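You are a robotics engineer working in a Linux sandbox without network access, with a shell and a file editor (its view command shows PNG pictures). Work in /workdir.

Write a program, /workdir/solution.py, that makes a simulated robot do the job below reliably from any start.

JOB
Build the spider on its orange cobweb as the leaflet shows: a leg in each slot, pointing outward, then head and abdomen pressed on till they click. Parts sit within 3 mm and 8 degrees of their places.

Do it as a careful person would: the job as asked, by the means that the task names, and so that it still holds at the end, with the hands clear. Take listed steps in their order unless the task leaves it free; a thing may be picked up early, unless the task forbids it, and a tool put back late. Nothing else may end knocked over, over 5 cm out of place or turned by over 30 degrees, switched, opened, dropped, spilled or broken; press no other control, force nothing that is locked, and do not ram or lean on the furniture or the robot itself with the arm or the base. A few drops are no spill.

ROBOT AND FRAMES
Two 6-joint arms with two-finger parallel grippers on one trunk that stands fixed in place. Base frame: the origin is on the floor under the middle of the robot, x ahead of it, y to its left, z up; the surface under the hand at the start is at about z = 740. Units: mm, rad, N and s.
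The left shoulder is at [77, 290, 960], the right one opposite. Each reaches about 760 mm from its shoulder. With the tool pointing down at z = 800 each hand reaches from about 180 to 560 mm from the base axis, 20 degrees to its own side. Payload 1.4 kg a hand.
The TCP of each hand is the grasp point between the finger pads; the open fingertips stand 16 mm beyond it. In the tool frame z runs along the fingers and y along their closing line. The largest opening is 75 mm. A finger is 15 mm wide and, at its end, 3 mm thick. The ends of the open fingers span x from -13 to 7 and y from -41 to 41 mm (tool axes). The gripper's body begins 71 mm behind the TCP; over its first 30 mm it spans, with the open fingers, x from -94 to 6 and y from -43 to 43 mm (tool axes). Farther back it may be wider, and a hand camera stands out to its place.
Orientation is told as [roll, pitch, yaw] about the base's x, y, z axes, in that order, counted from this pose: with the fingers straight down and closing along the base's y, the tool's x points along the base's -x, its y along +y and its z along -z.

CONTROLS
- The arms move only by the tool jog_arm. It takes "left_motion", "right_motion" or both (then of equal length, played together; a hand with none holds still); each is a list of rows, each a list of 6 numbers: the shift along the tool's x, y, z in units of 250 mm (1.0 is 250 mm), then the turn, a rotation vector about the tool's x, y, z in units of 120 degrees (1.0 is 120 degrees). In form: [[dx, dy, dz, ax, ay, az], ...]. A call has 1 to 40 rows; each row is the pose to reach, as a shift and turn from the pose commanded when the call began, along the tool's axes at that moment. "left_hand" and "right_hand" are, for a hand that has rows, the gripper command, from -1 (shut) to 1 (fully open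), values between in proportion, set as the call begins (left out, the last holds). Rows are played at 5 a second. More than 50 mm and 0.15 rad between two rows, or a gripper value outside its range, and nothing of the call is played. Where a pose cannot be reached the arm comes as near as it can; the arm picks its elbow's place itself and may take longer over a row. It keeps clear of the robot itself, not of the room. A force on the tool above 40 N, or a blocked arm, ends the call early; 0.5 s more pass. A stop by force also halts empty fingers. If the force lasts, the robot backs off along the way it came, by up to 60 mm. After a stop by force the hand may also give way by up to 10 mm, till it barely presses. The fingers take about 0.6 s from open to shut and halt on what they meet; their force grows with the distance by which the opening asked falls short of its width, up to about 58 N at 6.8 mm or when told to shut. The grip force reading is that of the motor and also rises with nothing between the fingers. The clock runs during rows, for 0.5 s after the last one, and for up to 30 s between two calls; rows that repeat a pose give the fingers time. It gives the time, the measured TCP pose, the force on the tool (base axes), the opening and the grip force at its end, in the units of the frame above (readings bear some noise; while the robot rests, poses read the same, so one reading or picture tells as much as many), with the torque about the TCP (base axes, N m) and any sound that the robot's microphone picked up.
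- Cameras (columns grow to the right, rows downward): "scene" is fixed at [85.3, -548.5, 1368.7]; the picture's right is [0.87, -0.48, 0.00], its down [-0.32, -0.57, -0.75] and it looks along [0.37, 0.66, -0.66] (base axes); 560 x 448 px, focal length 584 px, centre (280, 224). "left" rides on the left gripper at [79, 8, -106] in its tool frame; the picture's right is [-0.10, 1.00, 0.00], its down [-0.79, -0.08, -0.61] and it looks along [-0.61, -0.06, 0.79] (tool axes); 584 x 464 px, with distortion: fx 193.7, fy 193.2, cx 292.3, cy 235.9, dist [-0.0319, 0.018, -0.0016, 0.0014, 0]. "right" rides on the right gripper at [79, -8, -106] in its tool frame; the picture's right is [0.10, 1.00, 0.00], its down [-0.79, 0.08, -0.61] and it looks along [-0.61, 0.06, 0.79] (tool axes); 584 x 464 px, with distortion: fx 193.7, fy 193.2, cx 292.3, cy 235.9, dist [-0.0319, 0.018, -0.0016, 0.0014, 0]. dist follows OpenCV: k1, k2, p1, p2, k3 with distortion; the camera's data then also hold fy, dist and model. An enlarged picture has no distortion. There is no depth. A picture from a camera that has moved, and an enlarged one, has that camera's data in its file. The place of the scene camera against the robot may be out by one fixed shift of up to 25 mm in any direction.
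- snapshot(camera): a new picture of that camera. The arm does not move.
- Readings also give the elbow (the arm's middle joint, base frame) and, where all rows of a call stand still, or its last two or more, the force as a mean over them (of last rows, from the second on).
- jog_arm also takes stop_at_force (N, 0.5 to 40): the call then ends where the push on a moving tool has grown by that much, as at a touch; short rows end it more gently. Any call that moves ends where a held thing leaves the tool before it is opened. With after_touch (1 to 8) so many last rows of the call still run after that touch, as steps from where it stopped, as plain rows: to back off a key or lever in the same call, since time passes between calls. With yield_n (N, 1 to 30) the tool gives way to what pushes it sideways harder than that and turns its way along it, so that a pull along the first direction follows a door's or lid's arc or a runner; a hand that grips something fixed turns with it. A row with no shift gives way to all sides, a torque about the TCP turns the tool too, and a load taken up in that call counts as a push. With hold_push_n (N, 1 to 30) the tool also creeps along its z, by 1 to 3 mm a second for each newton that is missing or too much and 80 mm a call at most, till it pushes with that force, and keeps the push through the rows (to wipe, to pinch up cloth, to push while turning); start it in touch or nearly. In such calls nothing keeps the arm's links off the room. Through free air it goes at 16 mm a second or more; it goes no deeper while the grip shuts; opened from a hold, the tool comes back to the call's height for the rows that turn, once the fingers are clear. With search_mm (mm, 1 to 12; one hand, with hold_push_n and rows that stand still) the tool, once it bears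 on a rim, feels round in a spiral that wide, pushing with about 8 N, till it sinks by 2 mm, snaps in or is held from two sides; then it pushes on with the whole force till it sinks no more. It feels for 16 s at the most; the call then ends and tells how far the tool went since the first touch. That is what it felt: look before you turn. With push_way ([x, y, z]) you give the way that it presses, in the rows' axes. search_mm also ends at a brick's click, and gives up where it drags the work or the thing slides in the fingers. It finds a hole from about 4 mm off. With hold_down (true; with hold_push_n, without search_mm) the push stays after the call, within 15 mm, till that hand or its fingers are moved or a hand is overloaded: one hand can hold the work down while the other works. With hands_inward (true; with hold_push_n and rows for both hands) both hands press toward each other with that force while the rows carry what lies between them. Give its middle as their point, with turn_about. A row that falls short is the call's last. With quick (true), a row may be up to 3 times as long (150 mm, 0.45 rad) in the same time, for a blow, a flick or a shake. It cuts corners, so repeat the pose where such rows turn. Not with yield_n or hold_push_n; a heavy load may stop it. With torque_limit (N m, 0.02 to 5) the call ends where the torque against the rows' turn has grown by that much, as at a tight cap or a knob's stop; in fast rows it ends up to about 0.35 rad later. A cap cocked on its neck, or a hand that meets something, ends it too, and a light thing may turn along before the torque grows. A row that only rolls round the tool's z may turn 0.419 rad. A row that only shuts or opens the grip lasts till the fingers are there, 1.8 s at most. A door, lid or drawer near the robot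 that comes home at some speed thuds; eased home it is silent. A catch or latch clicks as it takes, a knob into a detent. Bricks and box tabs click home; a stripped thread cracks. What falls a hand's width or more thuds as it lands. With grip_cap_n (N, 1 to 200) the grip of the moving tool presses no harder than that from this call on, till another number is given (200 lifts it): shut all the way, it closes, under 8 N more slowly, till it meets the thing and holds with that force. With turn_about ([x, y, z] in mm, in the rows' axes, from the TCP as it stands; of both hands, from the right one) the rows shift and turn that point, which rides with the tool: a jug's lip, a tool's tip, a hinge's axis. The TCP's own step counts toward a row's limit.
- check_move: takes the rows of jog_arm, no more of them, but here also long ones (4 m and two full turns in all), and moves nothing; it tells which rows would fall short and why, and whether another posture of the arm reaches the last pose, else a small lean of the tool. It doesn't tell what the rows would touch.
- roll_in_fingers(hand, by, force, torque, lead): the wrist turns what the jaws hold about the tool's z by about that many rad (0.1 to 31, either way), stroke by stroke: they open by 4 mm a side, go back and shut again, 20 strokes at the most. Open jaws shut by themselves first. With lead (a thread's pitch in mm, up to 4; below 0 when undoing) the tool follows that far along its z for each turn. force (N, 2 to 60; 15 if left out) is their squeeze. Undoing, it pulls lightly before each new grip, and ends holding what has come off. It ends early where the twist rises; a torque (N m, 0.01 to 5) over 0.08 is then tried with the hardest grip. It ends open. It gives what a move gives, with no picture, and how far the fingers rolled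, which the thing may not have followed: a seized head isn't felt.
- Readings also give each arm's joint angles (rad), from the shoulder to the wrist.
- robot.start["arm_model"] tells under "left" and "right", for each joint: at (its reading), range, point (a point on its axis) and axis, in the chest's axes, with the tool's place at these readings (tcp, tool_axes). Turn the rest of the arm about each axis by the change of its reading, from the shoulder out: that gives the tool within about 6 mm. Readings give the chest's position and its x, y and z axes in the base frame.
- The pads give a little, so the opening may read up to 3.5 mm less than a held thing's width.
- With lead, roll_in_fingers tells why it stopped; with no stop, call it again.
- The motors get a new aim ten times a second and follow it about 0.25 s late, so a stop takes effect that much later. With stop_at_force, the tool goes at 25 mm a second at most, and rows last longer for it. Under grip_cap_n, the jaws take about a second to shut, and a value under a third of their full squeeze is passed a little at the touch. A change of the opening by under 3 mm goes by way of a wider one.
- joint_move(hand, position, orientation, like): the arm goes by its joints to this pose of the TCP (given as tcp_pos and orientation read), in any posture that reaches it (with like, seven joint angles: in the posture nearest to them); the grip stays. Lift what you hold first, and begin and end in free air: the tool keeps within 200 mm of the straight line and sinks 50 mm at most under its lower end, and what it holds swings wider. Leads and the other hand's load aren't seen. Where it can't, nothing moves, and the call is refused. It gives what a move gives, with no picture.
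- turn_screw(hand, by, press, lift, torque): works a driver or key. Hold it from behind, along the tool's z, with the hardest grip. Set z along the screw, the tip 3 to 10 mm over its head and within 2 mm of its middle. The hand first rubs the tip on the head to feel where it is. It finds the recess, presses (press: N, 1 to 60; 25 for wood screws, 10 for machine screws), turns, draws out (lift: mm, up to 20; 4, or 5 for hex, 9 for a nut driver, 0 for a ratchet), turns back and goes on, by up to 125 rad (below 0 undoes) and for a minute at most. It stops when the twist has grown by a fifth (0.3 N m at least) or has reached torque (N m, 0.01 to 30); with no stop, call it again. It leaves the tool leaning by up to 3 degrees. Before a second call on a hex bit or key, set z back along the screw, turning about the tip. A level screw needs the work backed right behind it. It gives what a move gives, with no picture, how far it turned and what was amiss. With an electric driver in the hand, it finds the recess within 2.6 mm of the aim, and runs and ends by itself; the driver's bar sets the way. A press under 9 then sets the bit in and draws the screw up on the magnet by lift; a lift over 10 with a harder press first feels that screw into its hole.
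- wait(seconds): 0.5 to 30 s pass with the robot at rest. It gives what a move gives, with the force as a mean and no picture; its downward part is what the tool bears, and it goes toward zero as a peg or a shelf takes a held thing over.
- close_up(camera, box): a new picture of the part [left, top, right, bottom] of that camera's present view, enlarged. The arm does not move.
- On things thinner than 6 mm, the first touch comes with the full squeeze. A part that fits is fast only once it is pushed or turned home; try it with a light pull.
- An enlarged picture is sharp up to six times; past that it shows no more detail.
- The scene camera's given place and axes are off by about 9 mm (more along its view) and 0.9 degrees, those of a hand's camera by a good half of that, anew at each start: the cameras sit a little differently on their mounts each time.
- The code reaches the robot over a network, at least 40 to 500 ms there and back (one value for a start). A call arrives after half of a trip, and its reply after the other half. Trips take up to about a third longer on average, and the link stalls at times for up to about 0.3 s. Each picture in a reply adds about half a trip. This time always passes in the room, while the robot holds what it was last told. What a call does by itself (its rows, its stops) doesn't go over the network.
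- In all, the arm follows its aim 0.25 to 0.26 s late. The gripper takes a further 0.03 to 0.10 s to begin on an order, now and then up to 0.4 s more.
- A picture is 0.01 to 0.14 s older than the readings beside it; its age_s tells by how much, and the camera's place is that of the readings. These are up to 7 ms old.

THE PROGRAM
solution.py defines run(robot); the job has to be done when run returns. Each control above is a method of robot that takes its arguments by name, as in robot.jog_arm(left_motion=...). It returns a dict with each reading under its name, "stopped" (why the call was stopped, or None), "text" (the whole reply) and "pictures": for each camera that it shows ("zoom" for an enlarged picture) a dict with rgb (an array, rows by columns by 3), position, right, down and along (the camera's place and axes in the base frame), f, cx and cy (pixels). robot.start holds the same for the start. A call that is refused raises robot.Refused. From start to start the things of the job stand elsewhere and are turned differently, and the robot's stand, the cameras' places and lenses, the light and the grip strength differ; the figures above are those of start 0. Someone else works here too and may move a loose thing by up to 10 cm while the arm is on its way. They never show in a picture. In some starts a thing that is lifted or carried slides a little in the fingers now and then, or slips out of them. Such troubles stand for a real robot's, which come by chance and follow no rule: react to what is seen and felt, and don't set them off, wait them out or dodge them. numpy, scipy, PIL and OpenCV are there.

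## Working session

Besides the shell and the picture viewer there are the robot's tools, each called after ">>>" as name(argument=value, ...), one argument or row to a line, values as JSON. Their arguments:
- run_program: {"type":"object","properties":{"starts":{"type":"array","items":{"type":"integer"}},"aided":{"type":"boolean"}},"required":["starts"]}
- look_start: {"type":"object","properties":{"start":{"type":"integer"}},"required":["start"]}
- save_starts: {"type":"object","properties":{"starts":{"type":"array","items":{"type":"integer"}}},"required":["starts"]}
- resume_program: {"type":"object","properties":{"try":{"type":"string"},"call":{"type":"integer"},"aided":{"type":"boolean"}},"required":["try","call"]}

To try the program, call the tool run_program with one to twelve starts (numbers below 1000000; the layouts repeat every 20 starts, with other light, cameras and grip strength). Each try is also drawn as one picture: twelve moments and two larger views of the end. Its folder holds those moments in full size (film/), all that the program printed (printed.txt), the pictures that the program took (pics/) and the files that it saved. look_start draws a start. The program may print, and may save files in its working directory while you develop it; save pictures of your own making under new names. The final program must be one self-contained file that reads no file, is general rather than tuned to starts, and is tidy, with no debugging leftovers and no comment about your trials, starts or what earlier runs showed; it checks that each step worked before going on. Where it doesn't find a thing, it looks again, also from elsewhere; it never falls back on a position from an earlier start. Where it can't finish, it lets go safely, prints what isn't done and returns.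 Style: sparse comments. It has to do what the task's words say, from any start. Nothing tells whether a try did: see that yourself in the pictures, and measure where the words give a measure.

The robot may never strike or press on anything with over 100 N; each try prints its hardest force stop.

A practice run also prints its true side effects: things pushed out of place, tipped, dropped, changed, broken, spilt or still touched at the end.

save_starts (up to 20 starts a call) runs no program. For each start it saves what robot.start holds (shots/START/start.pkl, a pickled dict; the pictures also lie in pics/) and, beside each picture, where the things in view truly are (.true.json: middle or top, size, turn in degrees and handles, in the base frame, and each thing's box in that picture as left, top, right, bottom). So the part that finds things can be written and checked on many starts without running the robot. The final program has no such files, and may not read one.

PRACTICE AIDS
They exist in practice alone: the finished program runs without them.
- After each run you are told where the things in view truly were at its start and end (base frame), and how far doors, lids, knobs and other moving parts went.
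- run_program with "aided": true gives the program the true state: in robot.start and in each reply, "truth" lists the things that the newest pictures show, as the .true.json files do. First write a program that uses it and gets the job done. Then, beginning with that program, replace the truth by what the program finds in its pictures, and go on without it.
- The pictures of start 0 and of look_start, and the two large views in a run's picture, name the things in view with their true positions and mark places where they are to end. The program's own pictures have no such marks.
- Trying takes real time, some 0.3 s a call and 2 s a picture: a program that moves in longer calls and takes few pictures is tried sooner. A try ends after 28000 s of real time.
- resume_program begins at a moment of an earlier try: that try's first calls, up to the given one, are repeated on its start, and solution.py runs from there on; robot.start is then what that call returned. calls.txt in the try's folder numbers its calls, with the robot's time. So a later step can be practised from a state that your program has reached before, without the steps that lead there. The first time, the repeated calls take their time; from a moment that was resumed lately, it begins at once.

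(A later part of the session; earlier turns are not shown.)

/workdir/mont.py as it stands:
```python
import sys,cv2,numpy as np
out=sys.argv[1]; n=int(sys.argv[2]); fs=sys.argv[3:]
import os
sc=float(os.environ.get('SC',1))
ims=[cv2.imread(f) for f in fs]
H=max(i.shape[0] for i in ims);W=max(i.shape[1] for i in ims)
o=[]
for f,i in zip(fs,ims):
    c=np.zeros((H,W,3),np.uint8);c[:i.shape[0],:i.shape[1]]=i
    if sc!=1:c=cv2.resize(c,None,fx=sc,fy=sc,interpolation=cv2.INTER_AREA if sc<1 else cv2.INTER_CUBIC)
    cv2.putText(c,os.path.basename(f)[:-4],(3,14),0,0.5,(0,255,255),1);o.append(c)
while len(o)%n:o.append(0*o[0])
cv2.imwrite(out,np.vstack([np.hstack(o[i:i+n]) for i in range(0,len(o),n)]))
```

>>> run_program(
  starts=[0],
)

```text
start 0: the program ran to its end; ended at 26 s after 28 calls; force stops 0; side effects: none; picture: runs/006_start0/film.png
truly, at the start (base frame, mm): cobweb stand middle [388.0, -3.0, 760.0], turned -93.0 degrees; spider leg middle [338.0, 154.0, 772.0], turned 90.0 degrees; spider leg middle [380.0, 154.0, 772.0], turned 90.0 degrees; spider leg middle [422.0, 154.0, 772.0], turned 90.0 degrees; spider leg middle [464.0, 154.0, 772.0], turned 90.0 degrees; spider leg middle [338.0, -190.0, 772.0], turned -90.0 degrees; spider leg middle [380.0, -190.0, 772.0], turned -90.0 degrees; spider leg middle [422.0, -190.0, 772.0], turned -90.0 degrees; spider leg middle [464.0, -190.0, 772.0], turned -90.0 degrees; spider head middle [263.0, 145.0, 753.0], turned 0.0 degrees; spider abdomen middle [223.0, -85.0, 761.0], turned 91.0 degrees; backbone middle [351.0, -338.0, 758.0], turned -70.0 degrees; leg bone middle [464.0, -331.0, 767.0], turned 180.0 degrees; ribcage middle [271.0, -358.0, 765.0], turned -98.0 degrees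; leg bone middle [464.0, -369.0, 767.0], turned 180.0 degrees; grinning skull middle [352.0, -428.0, 773.0], turned -105.0 degrees
truly, at the end (base frame, mm): cobweb stand middle [452.0, -17.0, 760.0], turned -50.0 degrees; spider leg middle [338.0, 154.0, 772.0], turned 90.0 degrees; spider leg middle [380.0, 154.0, 772.0], turned 90.0 degrees; spider leg middle [422.0, 154.0, 772.0], turned 90.0 degrees; spider leg middle [464.0, 154.0, 772.0], turned 90.0 degrees; spider leg middle [338.0, -190.0, 772.0], turned -90.0 degrees; spider leg middle [380.0, -190.0, 772.0], turned -90.0 degrees; spider leg middle [422.0, -190.0, 772.0], turned -90.0 degrees; spider leg middle [464.0, -190.0, 772.0], turned -90.0 degrees; spider head middle [263.0, 145.0, 753.0], turned 0.0 degrees; spider abdomen middle [223.0, -85.0, 761.0], turned 91.0 degrees; leaflet middle [657.0, -52.0, 873.0], turned -81.0 degrees; leg bone middle [464.0, -331.0, 767.0], turned 180.0 degrees; backbone middle [351.0, -338.0, 758.0], turned -70.0 degrees; leg bone middle [464.0, -369.0, 767.0], turned 180.0 degrees; ribcage middle [271.0, -358.0, 765.0], turned -98.0 degrees
 t 3.1 [369.5, -29.0, 832.1] [  0.23 -24.98  29.91] F [-2.0, -1.2, 2.8] w 74.9 0.0 None
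refused it found no way there; nothing moved
refused it found no way there; nothing moved
 t 3.1 [369.5, -29.0, 832.1] [  0.23 -24.98  29.91] F [-2.0, -1.2, 2.8] w 74.9 0.0 None
 t 6.8 [388.5, -3.3, 840.8] [ 0.11 -0.17 -2.92] F [-4.1, -2.4, 1.1] w 29.9 0.1 None
 t 10.4 [387.8, -3.7, 788.3] [-0.29  0.17 -2.86] F [-5.4, -4.5, 5.6] w 29.8 0.0 None
 t 12.3 [387.4, -2.0, 788.4] [-0.11  0.52 -3.38] F [-5.6, -3.6, 5.6] w 11.4 58.8 None
before t 15.3 [387.5, -1.9, 788.4] [-0.11  0.52 -3.38] F [-3.9, -3.5, 5.4] w 11.4 58.1 None
lifted t 18.0 [388.5, -2.3, 796.2] [-0.11  0.29 -3.38] F [5.2, 4.5, -3.1] w 11.4 58.7 None
moved t 21.9 [449.3, -15.2, 799.4] [-0.06 -0.34 36.67] F [-7.1, -4.8, -1.6] w 11.4 58.1 None
down t 23.4 [449.5, -15.6, 793.8] [-0.17 -0.23 36.67] F [-5.9, -3.5, -1.1] w 11.4 57.8 stopped in row 4 (right hand): the force on the tool changed by as much as was asked; the commanded pose now lies on the row's line, as far along as the tool got
```

```bash
cd /workdir; python3 mont.py pics/a.png 3 $(ls runs/006_start0/pics/*.png | grep -v 000_ | grep -v "0[01]._right")
```

```text
(no output)
```

View /workdir/pics/a.png

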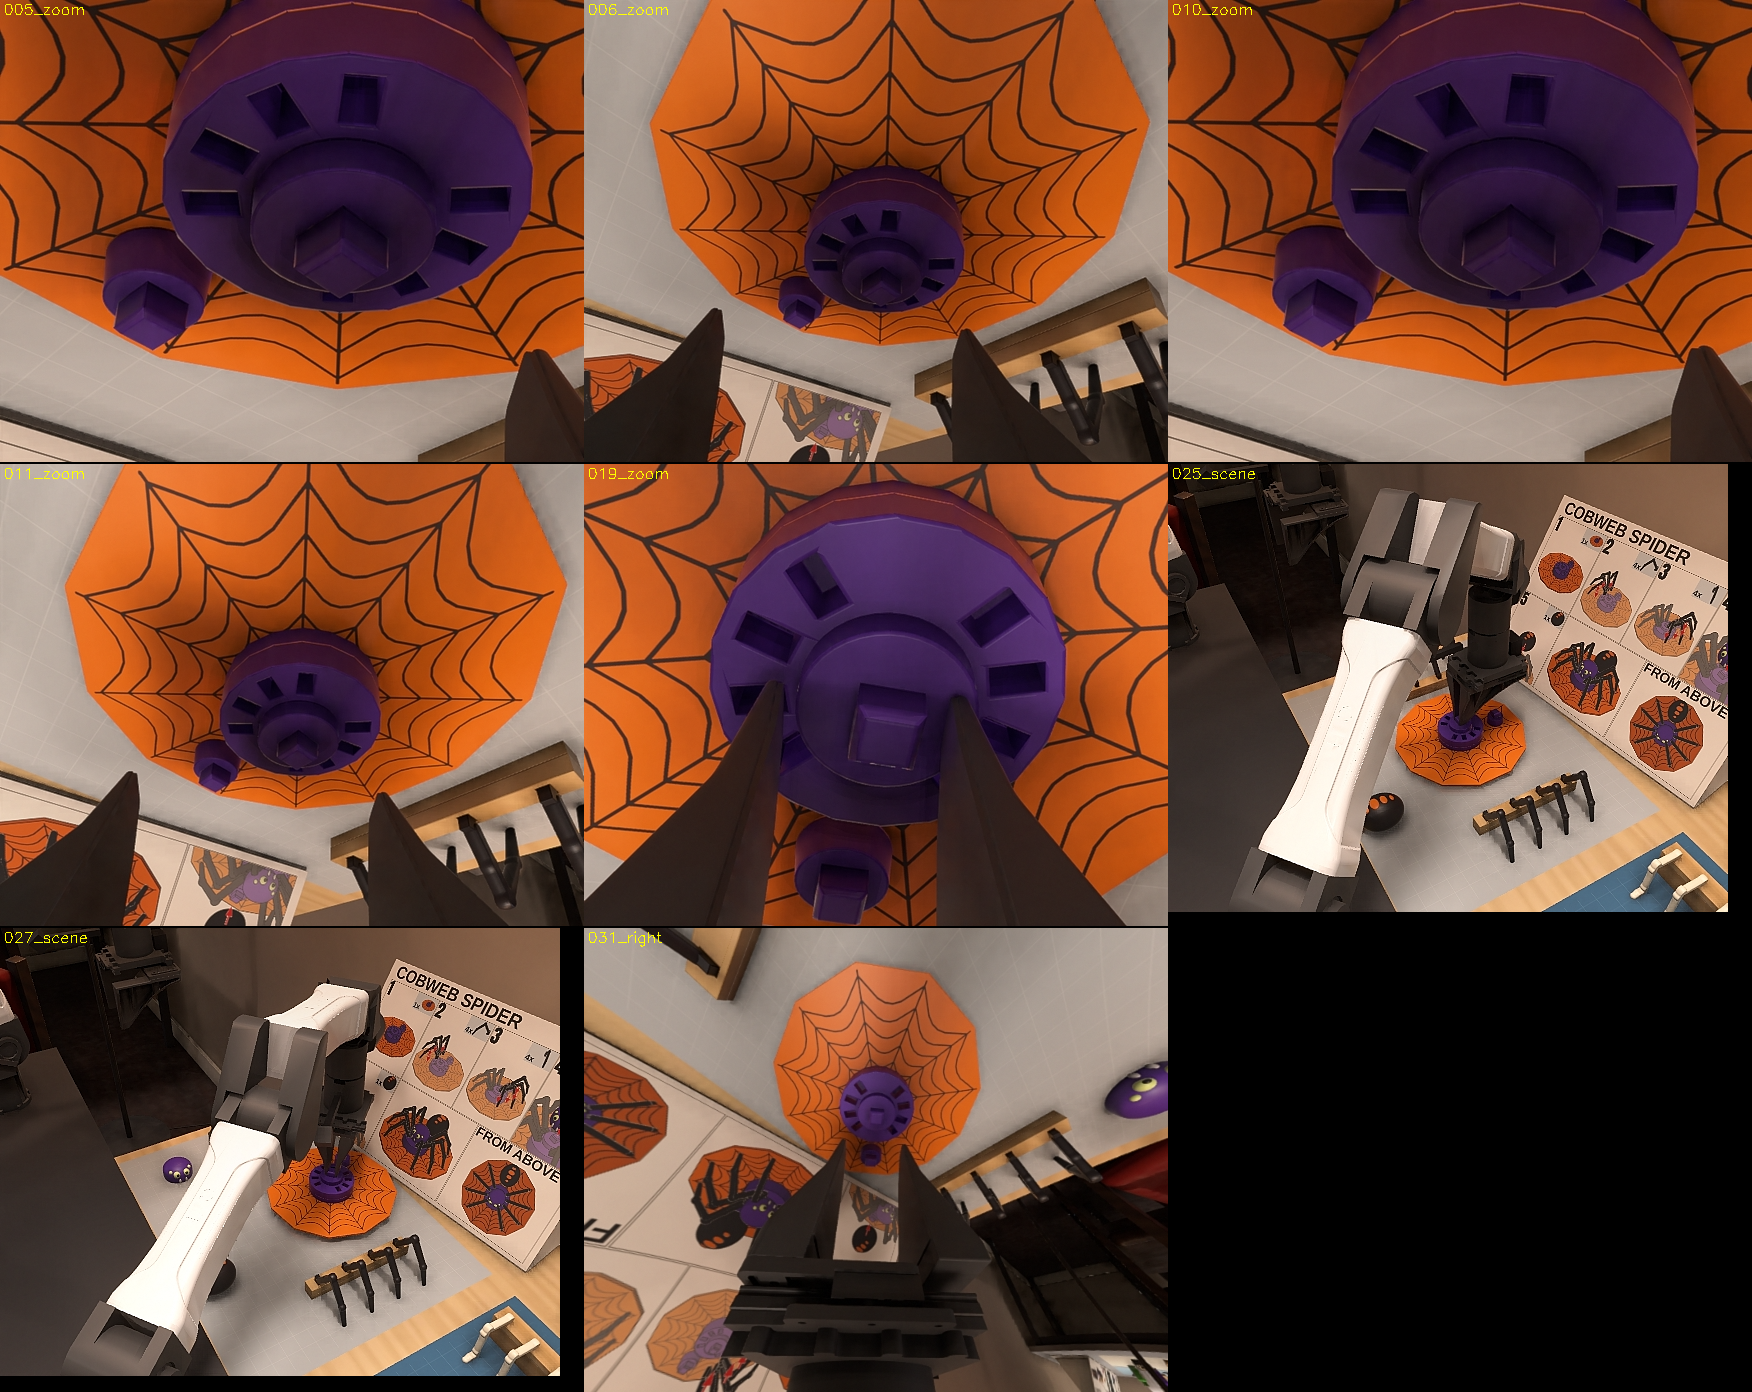

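```bash
cd /workdir; cat > dev.py <<'E'
import json,cv2,numpy as np
np.set_printoptions(precision=2,suppress=True,linewidth=160)
def load(path):
    path=path[:-4] if path.endswith('.png') else path
    P=json.load(open(path+'.json'))
    for k in('position','right','down','along','dist'):
        if k in P: P[k]=np.array(P[k],float)
    P['rgb']=cv2.imread(path+'.png')[...,::-1].copy(); return P
def KM(P): return np.array([[P['f'],0,P['cx']],[0,P.get('fy',P['f']),P['cy']],[0,0,1]])
E
cat runs/004_start0/pics/048_zoom.json; cat > g1.py <<'E'
from dev import *
P=load('runs/004_start0/pics/048_zoom')
Rc=np.array([P['right'],P['down'],P['along']])
# hand-picked plate corners (pixel), clockwise
pts=np.array([[528,77],[525,207],[470,303],[388,360],[299,380],[212,366],[80,222],[75,97]],float)
best=None
a=np.radians(15+30*np.arange(12))
V=np.c_[100.4*np.cos(a),100.4*np.sin(a),0*a+3]
Rs=cv2.Rodrigues(np.array([0,0,np.radians(-93)]))[0]
W=(V@Rs.T+[388,-3,740]-P['position'])@Rc.T
uv=W[:,:2]/W[:,2:]*P['f']+[P['cx'],P['cy']]
idx=[np.argmin(np.linalg.norm(uv-p,axis=1)) for p in pts];print(idx)
ok,r,t=cv2.solvePnP(V[idx],pts,KM(P),None)
print(cv2.projectPoints(V[idx],r,t,KM(P),None)[0][:,0]-pts)
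g=(np.arange(1100)-549.5)/5
X,Y=np.meshgrid(g,-g)
m=cv2.projectPoints(np.c_[X.ravel(),Y.ravel(),0*X.ravel()+3],r,t,KM(P),None)[0].reshape(1100,1100,2).astype(np.float32)
im=cv2.remap(P['rgb'],m[...,0],m[...,1],cv2.INTER_CUBIC)
for k in range(10,101,10): cv2.circle(im,(550,550),k*5,(0,255,255),1)
cv2.imwrite('pics/a.png',im[...,::-1])
E
python3 g1.py
```

```text
{"position": [308.7, -17.1, 956.8], "right": [-0.0935, 0.9956, -0.0007], "down": [0.7913, 0.0747, 0.6069], "along": [0.6043, 0.0562, -0.7949], "f": 456.7, "cx": 279.2, "cy": 353.6, "age_s": 0.035}[np.int64(7), np.int64(6), np.int64(5), np.int64(4), np.int64(3), np.int64(2), np.int64(0), np.int64(11)]
[[-0.28  0.64]
 [-0.55 -0.18]
 [-0.94  0.55]
 [ 1.21  0.58]
 [ 1.78  0.4 ]
 [ 0.93 -1.07]
 [-0.3  -0.23]
 [-0.89 -0.65]]
```

View /workdir/pics/a.png

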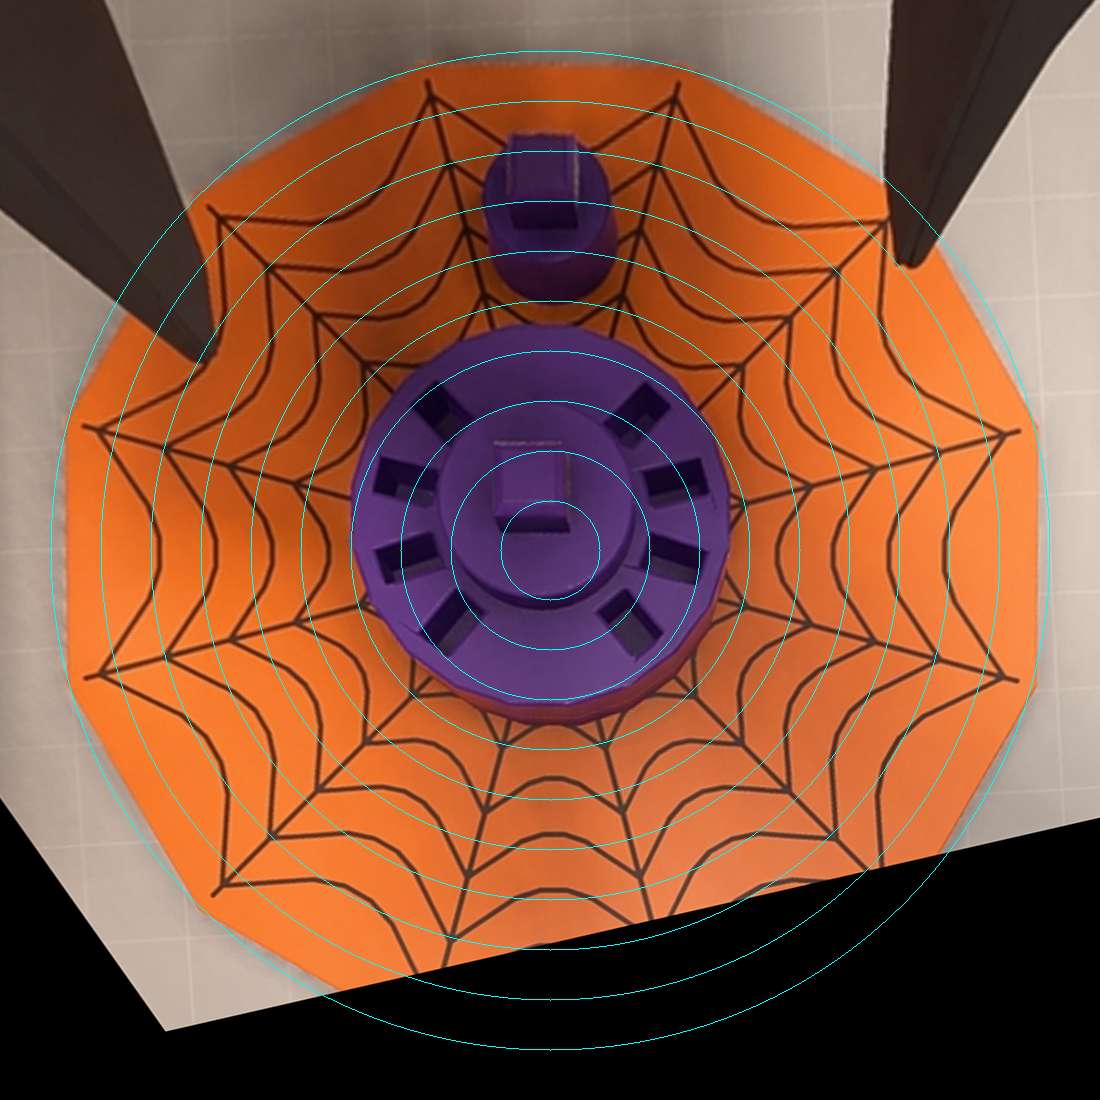

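```bash
cd /workdir; SC=0.6 python3 mont.py pics/a.png 5 $(for s in 1 2 3 4 5 6 7 8 9 10 11 12 13 14 15 16 17 18 19 0; do echo shots/$s/pics/000_right.png; done)
```

```text
(no output)
```

View /workdir/pics/a.png

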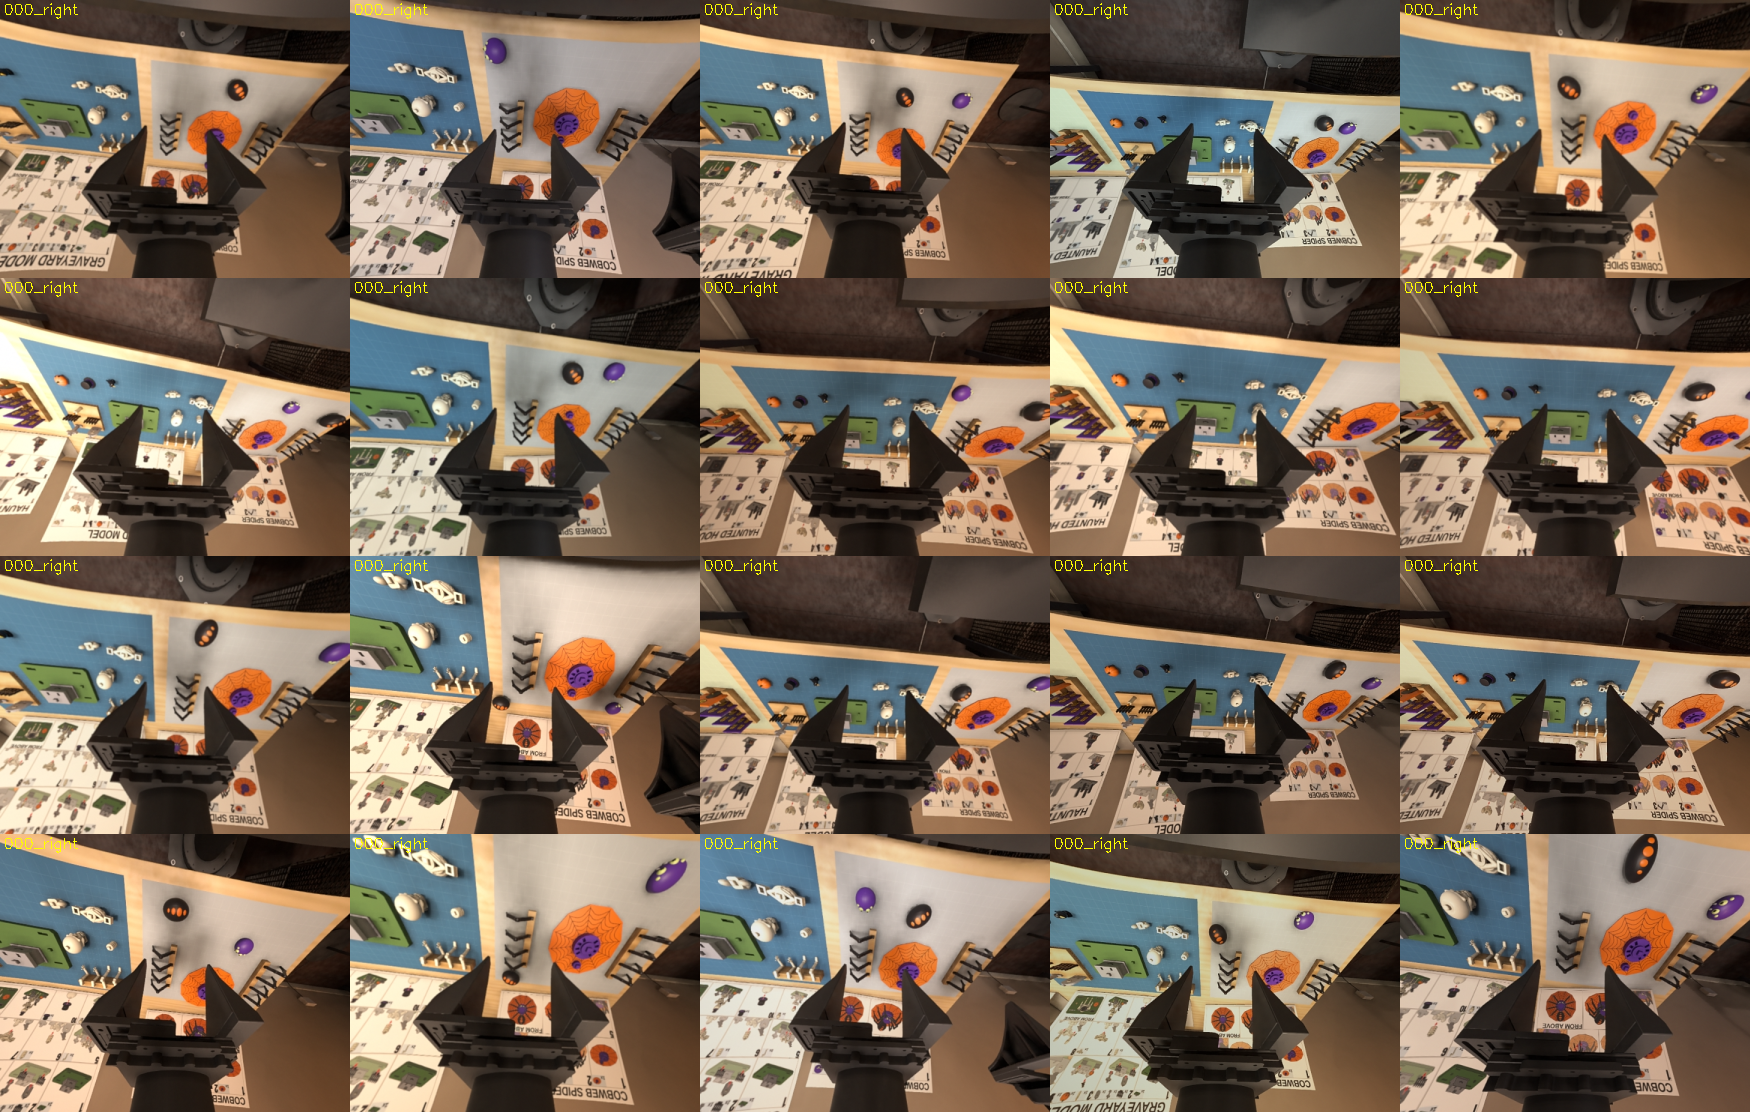

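```bash
cd /workdir; cat > src/a_geom.py <<'E'
import itertools

import cv2
import numpy as np
from scipy.ndimage import gaussian_filter1d
from scipy.spatial.transform import Rotation

TABLE = 740.0
HANDS = ("left", "right")
DOWN = np.diag([-1.0, 1.0, -1.0])
DEG = np.pi / 180
EX, EY, EZ = np.eye(3)


# ---------------------------------------------------------------- geometry

def rot(v):
    return cv2.Rodrigues(np.asarray(v, float))[0]


def rotvec(R):
    return Rotation.from_matrix(R[:3, :3]).as_rotvec()


def pose(p=(0, 0, 0), R=None):
    T = np.eye(4)
    T[:3, 3] = p
    if R is not None:
        T[:3, :3] = R
    return T


def flat(x, y, yaw, z=TABLE):
    return pose((x, y, z), rot(EZ * yaw))


def inv(T):
    return pose(-T[:3, :3].T @ T[:3, 3], T[:3, :3].T)


def apply(T, X):
    return np.asarray(X, float) @ T[:3, :3].T + T[:3, 3]


def twist(v):
    return pose(v[:3], rot(v[3:]))


def untwist(T):
    return np.r_[T[:3, 3], rotvec(T)]


def shifted(T, d):
    return pose(T[:3, 3] + d, T[:3, :3])


def heading(T):
    return np.arctan2(T[1, 0] - T[0, 1], T[0, 0] + T[1, 1])


def tilt(T):
    return np.arccos(np.clip(T[2, 2], -1, 1))


def levelled(T, z=TABLE):
    return flat(T[0, 3], T[1, 3], heading(T), z)


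def wrap(a):
    return (a + np.pi) % (2 * np.pi) - np.pi


def unit(v):
    return v / (np.linalg.norm(v, axis=-1, keepdims=True) + 1e-12)


def norm(v):
    return float(np.linalg.norm(v))


def facing(yaw, lean=0.0):
    """Tool axes with the hand camera looking along yaw and the fingers leaning that way."""
    return rot(EZ * yaw) @ rot(-EY * lean) @ DOWN


def ramp(x, a, b):
    return np.clip((x - a) / (b - a), 0, 1)


def spread(mm, deg):
    return np.r_[np.broadcast_to(mm, 3), np.broadcast_to(deg, 3) * DEG].astype(float)

E
cat > src/b_fit.py <<'E'

# ---------------------------------------------------------------- fitting outlines to pictures

class View:
    def __init__(self, pic, gain=1.0):
        self.rgb = np.asarray(pic["rgb"], np.float32) * np.float32(gain)
        self.h, self.w = self.rgb.shape[:2]
        self.f = np.array([pic["f"], pic.get("fy", pic["f"])], float)
        self.c = np.array([pic["cx"], pic["cy"]], float) - 0.5
        self.dist = np.array(pic["dist"], float) if pic.get("dist") is not None else None
        self.mask = None

    def project(self, X):
        X = np.asarray(X, float)
        p = X[..., :2] / np.maximum(X[..., 2:], 1.0)
        if self.dist is not None:
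            k1, k2, p1, p2 = self.dist[:4]
            x, y = p[..., 0], p[..., 1]
            r2 = np.minimum(x * x + y * y, 6.0)
            g = 1 + k1 * r2 + k2 * r2 * r2
            p = np.stack([x * g + 2 * p1 * x * y + p2 * (r2 + 2 * x * x),
                          y * g + p1 * (r2 + 2 * y * y) + 2 * p2 * x * y], -1)
        return p * self.f + self.c

    def rays(self, uv):
        uv = np.asarray(uv, float)
        X = np.concatenate([(uv - self.c) / self.f, np.ones(uv.shape[:-1] + (1,))], -1)
        for _ in range(0 if self.dist is None else 8):
            X[..., :2] += (uv - self.project(X)) / self.f
        return X

    def inside(self, uv, margin=2):
        ok = (uv >= margin).all(-1) & (uv[..., 0] < self.w - 1 - margin) & (uv[..., 1] < self.h - 1 - margin)
        if self.mask is not None:
            i = np.clip(np.round(uv), 0, [self.w - 1, self.h - 1]).astype(int)
            ok &= self.mask[i[..., 1], i[..., 0]] == 0
        return ok

    def sample(self, uv):
        m = np.asarray(uv, np.float32).reshape(len(uv), -1, 2)
        return cv2.remap(self.rgb, m, None, cv2.INTER_LINEAR).reshape(uv.shape[:-1] + (3,))


def bright(c):
    return np.maximum(np.maximum(c[..., 0], c[..., 1]), c[..., 2])


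def orange(c):
    r, g, b = c[..., 0] + 3, c[..., 1], c[..., 2]
    return ramp(g / r, 0.74, 0.66) * ramp(b / r, 0.58, 0.48) * ramp(r, 45, 70) * ramp(g - b, 2, 10)


def purple(c):
    r, g, b = c[..., 0], c[..., 1] + 3, c[..., 2]
    return ramp(b / g, 1.2, 1.45) * ramp(r / g, 0.95, 1.1) * ramp(b, 25, 40)


def slide(P, k):
    return np.roll(P, -k, 1)


def thread_line(P, scale):
    k = int(np.clip(round(0.9 * scale + 1), 2, 7))
    a, b = slide(P, -k), slide(P, k)
    red = gaussian_filter1d(P[..., 0], 0.2 * k, axis=1)
    dip = 1 - 2 * red / (a[..., 0] + b[..., 0] + 1)
    return dip * ramp(dip, 0.0, 0.06) * np.minimum(orange(a), orange(b)) * 2


def step_edge(level, within):
    """Response to a fall of level(colour) on the way out of something that passes the test within."""
    def response(P, scale):
        v = level(P)
        return (slide(v, -1) - slide(v, 1)) * within(slide(P, -3), slide(P, 3))
    return response


def contrast_edge(within):
    def response(P, scale):
        d = np.linalg.norm(slide(P, -1) - slide(P, 1), axis=-1)
        a, b = slide(P, -3), slide(P, 3)
        return d / (bright(a) + bright(b) + 30) * 2 * within(a, b)
    return response


def blackness(a, b):
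    return ramp(bright(a), 125, 95) * ramp(bright(b) / (bright(a) + 5), 1.1, 1.5)


EDGES = {
    "thread": thread_line,
    "orange": contrast_edge(lambda a, b: orange(a) * (1 - orange(b))),
    "purple": contrast_edge(lambda a, b: purple(a) * (1 - purple(b))),
    "black": contrast_edge(blackness),
    "any": contrast_edge(lambda a, b: 1.0),
}


def marks(X, along, out, kind):
    """Outline points with their direction along the edge and a direction across it, outward."""
    X = np.asarray(X, float).reshape(-1, 3)
    return X, np.broadcast_to(along, X.shape), np.broadcast_to(out, X.shape), kind


def segment(a, b, out, kind, gap=1.5, trim=0.5):
    a, b = np.asarray(a, float), np.asarray(b, float)
    n = norm(b - a)
    t = np.linspace(trim, n - trim, max(2, int(round(n / gap)))) / n
    return marks(a + t[:, None] * (b - a), (b - a) / n, np.asarray(out, float), kind)


def merged(groups):
    kinds = sorted({g[3] for g in groups})
    return [tuple(np.vstack([g[i] for g in groups if g[3] == k]) for i in range(3)) + (k,) for k in kinds]


def normals(view, T, X, along, out):
    uv = view.project(apply(T, X))
    t = unit(view.project(apply(T, X + 0.1 * along)) - uv)
    n = np.stack([t[:, 1], -t[:, 0]], 1)
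    flip = ((view.project(apply(T, X + 0.1 * out)) - uv) * n).sum(1) < 0
    return uv, np.where(flip[:, None], -n, n)


def responses(view, T, model, reach):
    """Edge strength along the normal of every outline point that lies in the picture."""
    got = []
    for X, along, out, kind in model(inv(T)[:3, 3]):
        uv, n = normals(view, T, X, along, out)
        depth = apply(T, X)[:, 2]
        ok = view.inside(uv, 4) & (depth > 20)
        if ok.sum() < 2:
            continue
        X, uv, n = X[ok], uv[ok], n[ok]
        s = np.arange(-reach - 8, reach + 9.0)
        line = uv[:, None] + s[None, :, None] * n[:, None]
        t = np.stack([-n[:, 1], n[:, 0]], 1)[:, None]
        P = (view.sample(line - t) + view.sample(line) + view.sample(line + t)) / 3
        R = EDGES[kind](gaussian_filter1d(P, 0.7, axis=1), view.f[0] / np.median(depth[ok]))
        got.append((X, uv, n, (np.maximum(R, 0) * view.inside(line))[:, 8:-8]))
    return [np.concatenate(g) for g in zip(*got)] if got else None


def peaks(R, reach):
    s = np.arange(-reach, reach + 1.0)
    top = (R >= slide(R, 1)) & (R > slide(R, -1))
    top[:, [0, -1]] = False
    i = np.argmax(top * np.sqrt(R) * np.exp(-0.5 * (s / (0.7 * reach)) ** 2), 1).clip(1, 2 * reach - 1)
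    row = np.arange(len(R))
    a, b, c = R[row, i - 1], R[row, i], R[row, i + 1]
    d = s[i] + np.clip(0.5 * (a - c) / np.minimum(a - 2 * b + c, -1e-6), -1, 1)
    return d, ramp(b, 0.03, 0.15) * top[row, i]


def slopes(view, T, X, n):
    base = view.project(apply(T, X))
    steps = np.diag([0.01] * 3 + [1e-4] * 3)
    return np.stack([((view.project(apply(T @ twist(e), X)) - base) * n).sum(1) / e.sum() for e in steps], 1)


class Fit:
    def __init__(self, T, hits=0.0, count=1, cov=None):
        self.T, self.hits, self.share, self.cov = T, hits, hits / max(count, 1), cov


def fit(view, model, T, sigma, prior=None, reaches=(12, 8, 5, 3, 3)):
    """Pose of model in the camera. sigma is the doubt of prior, along the model's own axes."""
    prior = T if prior is None else prior
    weight = np.linalg.inv(sigma) if np.ndim(sigma) == 2 else np.diag(sigma ** -2.0)
    for reach in reaches:
        got = responses(view, T, model, reach)
        if got is None:
            return Fit(T)
        X, uv, n, R = got
        d, w0 = peaks(R, reach)
        J, off, x = slopes(view, T, X, n), untwist(inv(prior) @ T), np.zeros(6)
        trust = min(1.0, 60.0 / len(X)) / (0.2 * reach) ** 2
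        for scale in np.geomspace(reach, max(0.25 * reach, 0.7), 6):
            w = w0 / (1 + ((d - J @ x) / scale) ** 2) ** 2 * trust
            H = J.T @ (J * w[:, None]) + weight
            x = np.linalg.solve(H, J.T @ (w * d) - weight @ off)
        T = T @ twist(x)
    return Fit(T, float((w0 * (np.abs(d - J @ x) < 1.0)).sum()), len(X), np.linalg.inv(H))


def sweep(view, model, T, reach, keep=3):
    """Poses, turned about the camera, at which the outline lies best on the picture's edges."""
    got = responses(view, T, model, int(1.5 * reach) + 2)
    if got is None:
        return [T]
    X, uv, n, R = got
    R = gaussian_filter1d(np.minimum(R, 0.25), 1.2 + reach / 25, axis=1)
    g = np.arange(-reach, reach + 1.0, max(1, reach // 20))
    shifts = np.stack(np.meshgrid(g, g), -1).reshape(-1, 2)
    pick = np.arange(len(X))[::max(1, len(X) // 300)]
    score = R[pick, np.round(shifts @ n[pick].T).astype(int) + R.shape[1] // 2].sum(1)
    middle, found = uv.mean(0), []
    for _ in range(keep):
        best = shifts[np.argmax(score)]
        score[np.linalg.norm(shifts - best, axis=1) < max(5, reach / 4)] = -1
        a, b = unit(view.rays([middle, middle + best]))
        found.append(pose(R=rot(np.cross(a, b))) @ T)
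    return found


def search(view, model, T, sigma, mm, keep=3):
    reach = int(np.clip(mm * view.f[0] / max(T[2, 3], 50), 4, 70))
    return max((fit(view, model, S, sigma, T) for S in sweep(view, model, T, reach, keep)), key=lambda r: r.hits)

E
cat >> dev.py <<'E'
def lib(*names):
    import glob
    src=''.join(open(f).read() for f in sorted(glob.glob('/workdir/src/[a-w]_*.py')) if not names or f.split('/')[-1][0] in names)
    return compile(src,'lib','exec')
def campose(P):
    T=np.eye(4);u,_,v=np.linalg.svd(np.array([P['right'],P['down'],P['along']]).T);T[:3,:3]=u@v;T[:3,3]=P['position'];return T
def draw(view,items,sc=2,name=None):
    im=cv2.resize(np.clip(view.rgb,0,255).astype(np.uint8),None,fx=sc,fy=sc,interpolation=cv2.INTER_CUBIC)[...,::-1].copy()
    for k,(model,T) in enumerate(items):
        col=[(0,255,0),(255,255,0),(0,255,255),(255,0,255)][k%4]
        for g in model(np.linalg.inv(T)[:3,3]):
            for p in (view.project(g[0]@T[:3,:3].T+T[:3,3])+0.5)*sc-0.5:
                if abs(p).max()<5000: cv2.circle(im,tuple(int(round(a*16)) for a in p),12,col,-1,cv2.LINE_AA,4)
    if name: cv2.imwrite(name,im)
    return im
def grid(ims,n,name):
    H=max(i.shape[0] for i in ims);W=max(i.shape[1] for i in ims)
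    o=[cv2.copyMakeBorder(i,0,H-i.shape[0],0,W-i.shape[1],0) for i in ims]
    while len(o)%n:o.append(0*o[0])
    cv2.imwrite(name,np.vstack([np.hstack(o[i:i+n]) for i in range(0,len(o),n)]))
def bundle(G,views,Ts,mk,p0,sp,reaches=(8,6,4,3,3),fix=None):
    """joint fit of shape params p and one pose per view; mk(p) gives a model with a fixed set of marks per eye"""
    p=np.array(p0,float);Ts=list(Ts);n=len(p);sp=np.broadcast_to(sp,n)
    for reach in reaches:
        rows=[];models=[mk(p+0.01*e) for e in np.eye(n)];m0=mk(p)
        for k,(v,T) in enumerate(zip(views,Ts)):
            eye=np.linalg.inv(T)[:3,3]
            X0=np.vstack([g[0] for g in m0(eye)])
            X,uv,nn,R=G['responses'](v,T,m0,reach);d,w=G['peaks'](R,reach)
            from scipy.spatial import cKDTree
            idx=cKDTree(X0).query(X)[1]
            J=np.zeros((len(X),n+6*len(Ts)))
            for j,m in enumerate(models):
                X1=np.vstack([g[0] for g in m(eye)])
                X1=X1[idx] if len(X1)==len(X0) else X1[cKDTree(X1).query(X)[1]]
                J[:,j]=((v.project(G['apply'](T,X1))-uv)*nn).sum(1)/0.01
            J[:,n+6*k:n+6*k+6]=G['slopes'](v,T,X,nn);rows.append((J,d,w))
        J,d,w0=[np.concatenate(a) for a in zip(*rows)];x=np.zeros(J.shape[1])
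        W=np.r_[1/sp**2,np.tile(1/np.array([20,20,20,.1,.1,.1])**2 if fix is None else 1/fix**2,len(Ts))];off=np.r_[p-p0,np.zeros(6*len(Ts))]
        for sc in np.geomspace(reach,0.8,8):
            w=w0/(1+((d-J@x)/sc)**2)**2
            H=J.T@(J*w[:,None])+np.diag(W);x=np.linalg.solve(H,J.T@(w*d)-W*off)
        p+=x[:n];Ts=[T@G['twist'](x[n+6*k:n+6*k+6]) for k,T in enumerate(Ts)]
        r=d-J@x;print(reach,'inl',(w0*(abs(r)<1)).sum().round(),'of',len(d),'rms',np.sqrt((w*r*r).sum()/w.sum()).round(3))
    return p,Ts,np.sqrt(np.diag(np.linalg.inv(H)))[:n]
E
cat > g2.py <<'E'
from dev import *
exec(lib('a','b'))
def ring(r,z,n=24,ph=0):
    a=ph+2*np.pi*np.arange(n+1)/n;return np.c_[r*np.cos(a),r*np.sin(a),0*a+z]
def hidden(X,eye,cyl):
    h=np.zeros(len(X),bool)
    for cx,cy,r,top in cyl:
        t=np.clip((top-X[:,2])/(eye[2]-X[:,2]),0,1);a=X[:,:2]-[cx,cy];d=(eye[:2]-X[:,:2])*t[:,None]
        s=np.clip(-(a*d).sum(1)/((d*d).sum(1)+1e-9),0,1);h|=(np.linalg.norm(a+s[:,None]*d,axis=1)<r)&(X[:,2]<top-0.6)
    return h
names='r1 r2 r3 r4 r5 sagA sagB discR discZ sIn sOut sW neckR neckZ pegW pegZ postY postR postZ ppegZ ppegW topW'.split()
def mk(p,body=True):
    q=dict(zip(names,p));G=[]
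    for k in range(12):
        a=(15+30*k)*DEG;u=np.array([np.cos(a),np.sin(a),0])
        G.append(segment(u*36+3*EZ,u*96+3*EZ,np.cross(EZ,u),'thread',3))
        for r in p[:5]:
            t=np.arange(6)/5;rr=r*(1-np.array([0,q['sagA'],q['sagB'],q['sagB'],q['sagA'],0])/100);b=a+t*30*DEG
            V=np.c_[rr*np.cos(b),rr*np.sin(b),0*t+3]
            for i in range(5):
                G.append(marks([V[i]*(1-s)+V[i+1]*s for s in (0.35,0.65)],unit(V[i+1]-V[i]),np.cross(EZ,V[i+1]-V[i]),'thread'))
        b=a+30*DEG;v=np.array([np.cos(b),np.sin(b),0])
    def poly(V,kind,n=3):
        for a,b in zip(V,V[1:]):G.append(marks([a+(b-a)*s for s in (np.arange(n)+1)/(n+1)],unit(b-a),np.cross(b-a,EZ),kind))
    if body:
        poly(ring(q['discR'],q['discZ']),'any',2);poly(ring(q['neckR'],q['neckZ']),'any',1);poly(ring(q['postR'],q['postZ'])+[0,q['postY'],0],'any',1)
        for a in (-45,-15,15,45,135,165,195,225):
            V=np.array([[q['sIn'],-q['sW']/2,q['discZ']],[q['sOut'],-q['sW']/2,q['discZ']],[q['sOut'],q['sW']/2,q['discZ']],[q['sIn'],q['sW']/2,q['discZ']]])
            poly(V[[0,1,2,3,0]]@rot(EZ*a*DEG).T,'any',5)
        sq=np.array([[1,-1,0],[1,1,0],[-1,1,0],[-1,-1,0],[1,-1,0.]])/2
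        poly(sq*q['topW']+EZ*q['pegZ'],'any',5);poly(sq*q['pegW']+EZ*q['neckZ'],'any',5)
        poly(sq*q['topW']+EZ*q['ppegZ']+EY*q['postY'],'any',5);poly(sq*q['ppegW']+EZ*q['postZ']+EY*q['postY'],'any',5)
    G=merged(G)
    def model(eye):
        o=[]
        for X,a,u,k in G:
            ok=~hidden(X,eye,[(0,0,33.5 if k=='any' else 36,23),(0,0,16,29),(0,0,5.5,39),(0,62,12,15),(0,62,5.5,26)]);o.append((X[ok],a[ok],u[ok],k))
        return o
    return model
p0=[39,52.5,66,80,93.5,9.5,15.5,34,23,19.5,30,6.5,16.5,29.5,12,41,62,12,16,27,12,9]
if __name__=='__main__':
    L=[('004_start0/pics/047_zoom',0),('004_start0/pics/048_zoom',0),('004_start0/pics/052_zoom',0),('006_start0/pics/005_zoom',0),('006_start0/pics/006_zoom',0),('006_start0/pics/019_zoom',0),('003_start9/pics/001_zoom',9),('003_start2/pics/001_zoom',2),('003_start5/pics/001_zoom',5)]
    tr={0:(388,-3,-93),9:(490,-26,-86),2:(380,-22,-92),5:(423,80,87)}
    V=[];Ts=[]
    for f,s in L:
        P=load('runs/'+f);v=View(P);x,y,a=tr[s];T=inv(campose(P))@flat(x,y,a*DEG)
        r=search(v,mk(p0,False),T,spread(10,4),20,5);print(f,r.hits,r.share,untwist(inv(T)@r.T)/spread(1,1));V.append(v);Ts.append(r.T)
    p,Ts,sd=bundle(globals(),V,Ts,mk,p0,[1,1,1,1,.01]+[2]*17,(10,8,6,5,4,3,3))
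    for n,a,b in zip(names,p,sd):print(n,round(a,2),round(b,3),end='; ')
    grid([draw(V[k],[(mk(p),Ts[k])],1.5) for k in (0,3,6,7)],2,'pics/a.png')
E
time python3 g2.py
```

```text
004_start0/pics/047_zoom 51.0 0.17229729729729729 [-1.97 -2.46  1.41  0.56  1.05 -0.69]
004_start0/pics/048_zoom 162.0 0.25 [-0.19 -5.57  0.86  1.98 -5.72 -3.82]
004_start0/pics/052_zoom 137.98699951171875 0.5701942128583419 [-1.59 -6.58 13.7  -0.72  0.78 -4.44]
006_start0/pics/005_zoom 48.74232482910156 0.22776787303318488 [ 3.57 -7.76  3.96  1.13 -3.02 -3.7 ]
006_start0/pics/006_zoom 186.0 0.30194805194805197 [ 2.01 -4.4   2.34  1.74 -1.13 -5.17]
006_start0/pics/019_zoom 42.13017272949219 0.11867654289997799 [ 3.59 -3.5  -0.42 -1.1  -2.99 -1.7 ]
003_start9/pics/001_zoom 290.37255859375 0.6510595484164798 [ 7.34 13.19  1.9  -0.45  0.69 -0.79]
003_start2/pics/001_zoom 293.62884521484375 0.5955960349185472 [ 1.47 14.56  6.06  0.13  0.67  0.19]
003_start5/pics/001_zoom 44.0 0.10602409638554217 [-15.85   5.34  -5.46  -1.09   3.13  -1.28]
10 inl 2313.0 of 6229 rms 0.409
8 inl 2807.0 of 6200 rms 0.356
6 inl 3075.0 of 6088 rms 0.332
5 inl 3382.0 of 5923 rms 0.303
4 inl 3394.0 of 5921 rms 0.297
3 inl 3417.0 of 5934 rms 0.292
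3 inl 3409.0 of 5928 rms 0.29
r1 40.05 0.077; r2 53.44 0.033; r3 66.79 0.035; r4 80.14 0.039; r5 93.5 0.01; sagA 11.56 0.108; sagB 16.91 0.07; discR 34.33 0.043; discZ 22.49 0.034; sIn 19.58 0.033; sOut 30.16 0.039; sW 5.6 0.059; neckR 17.04 0.046; neckZ 30.13 0.054; pegW 11.62 0.107; pegZ 39.22 0.087; postY 61.9 0.173; postR 12.18 0.114; postZ 14.29 0.109; ppegZ 24.18 0.176; ppegW 12.0 2.0; topW 9.85 0.086; 
real	0m18.846s
user	0m20.117s
sys	0m0.387s
```

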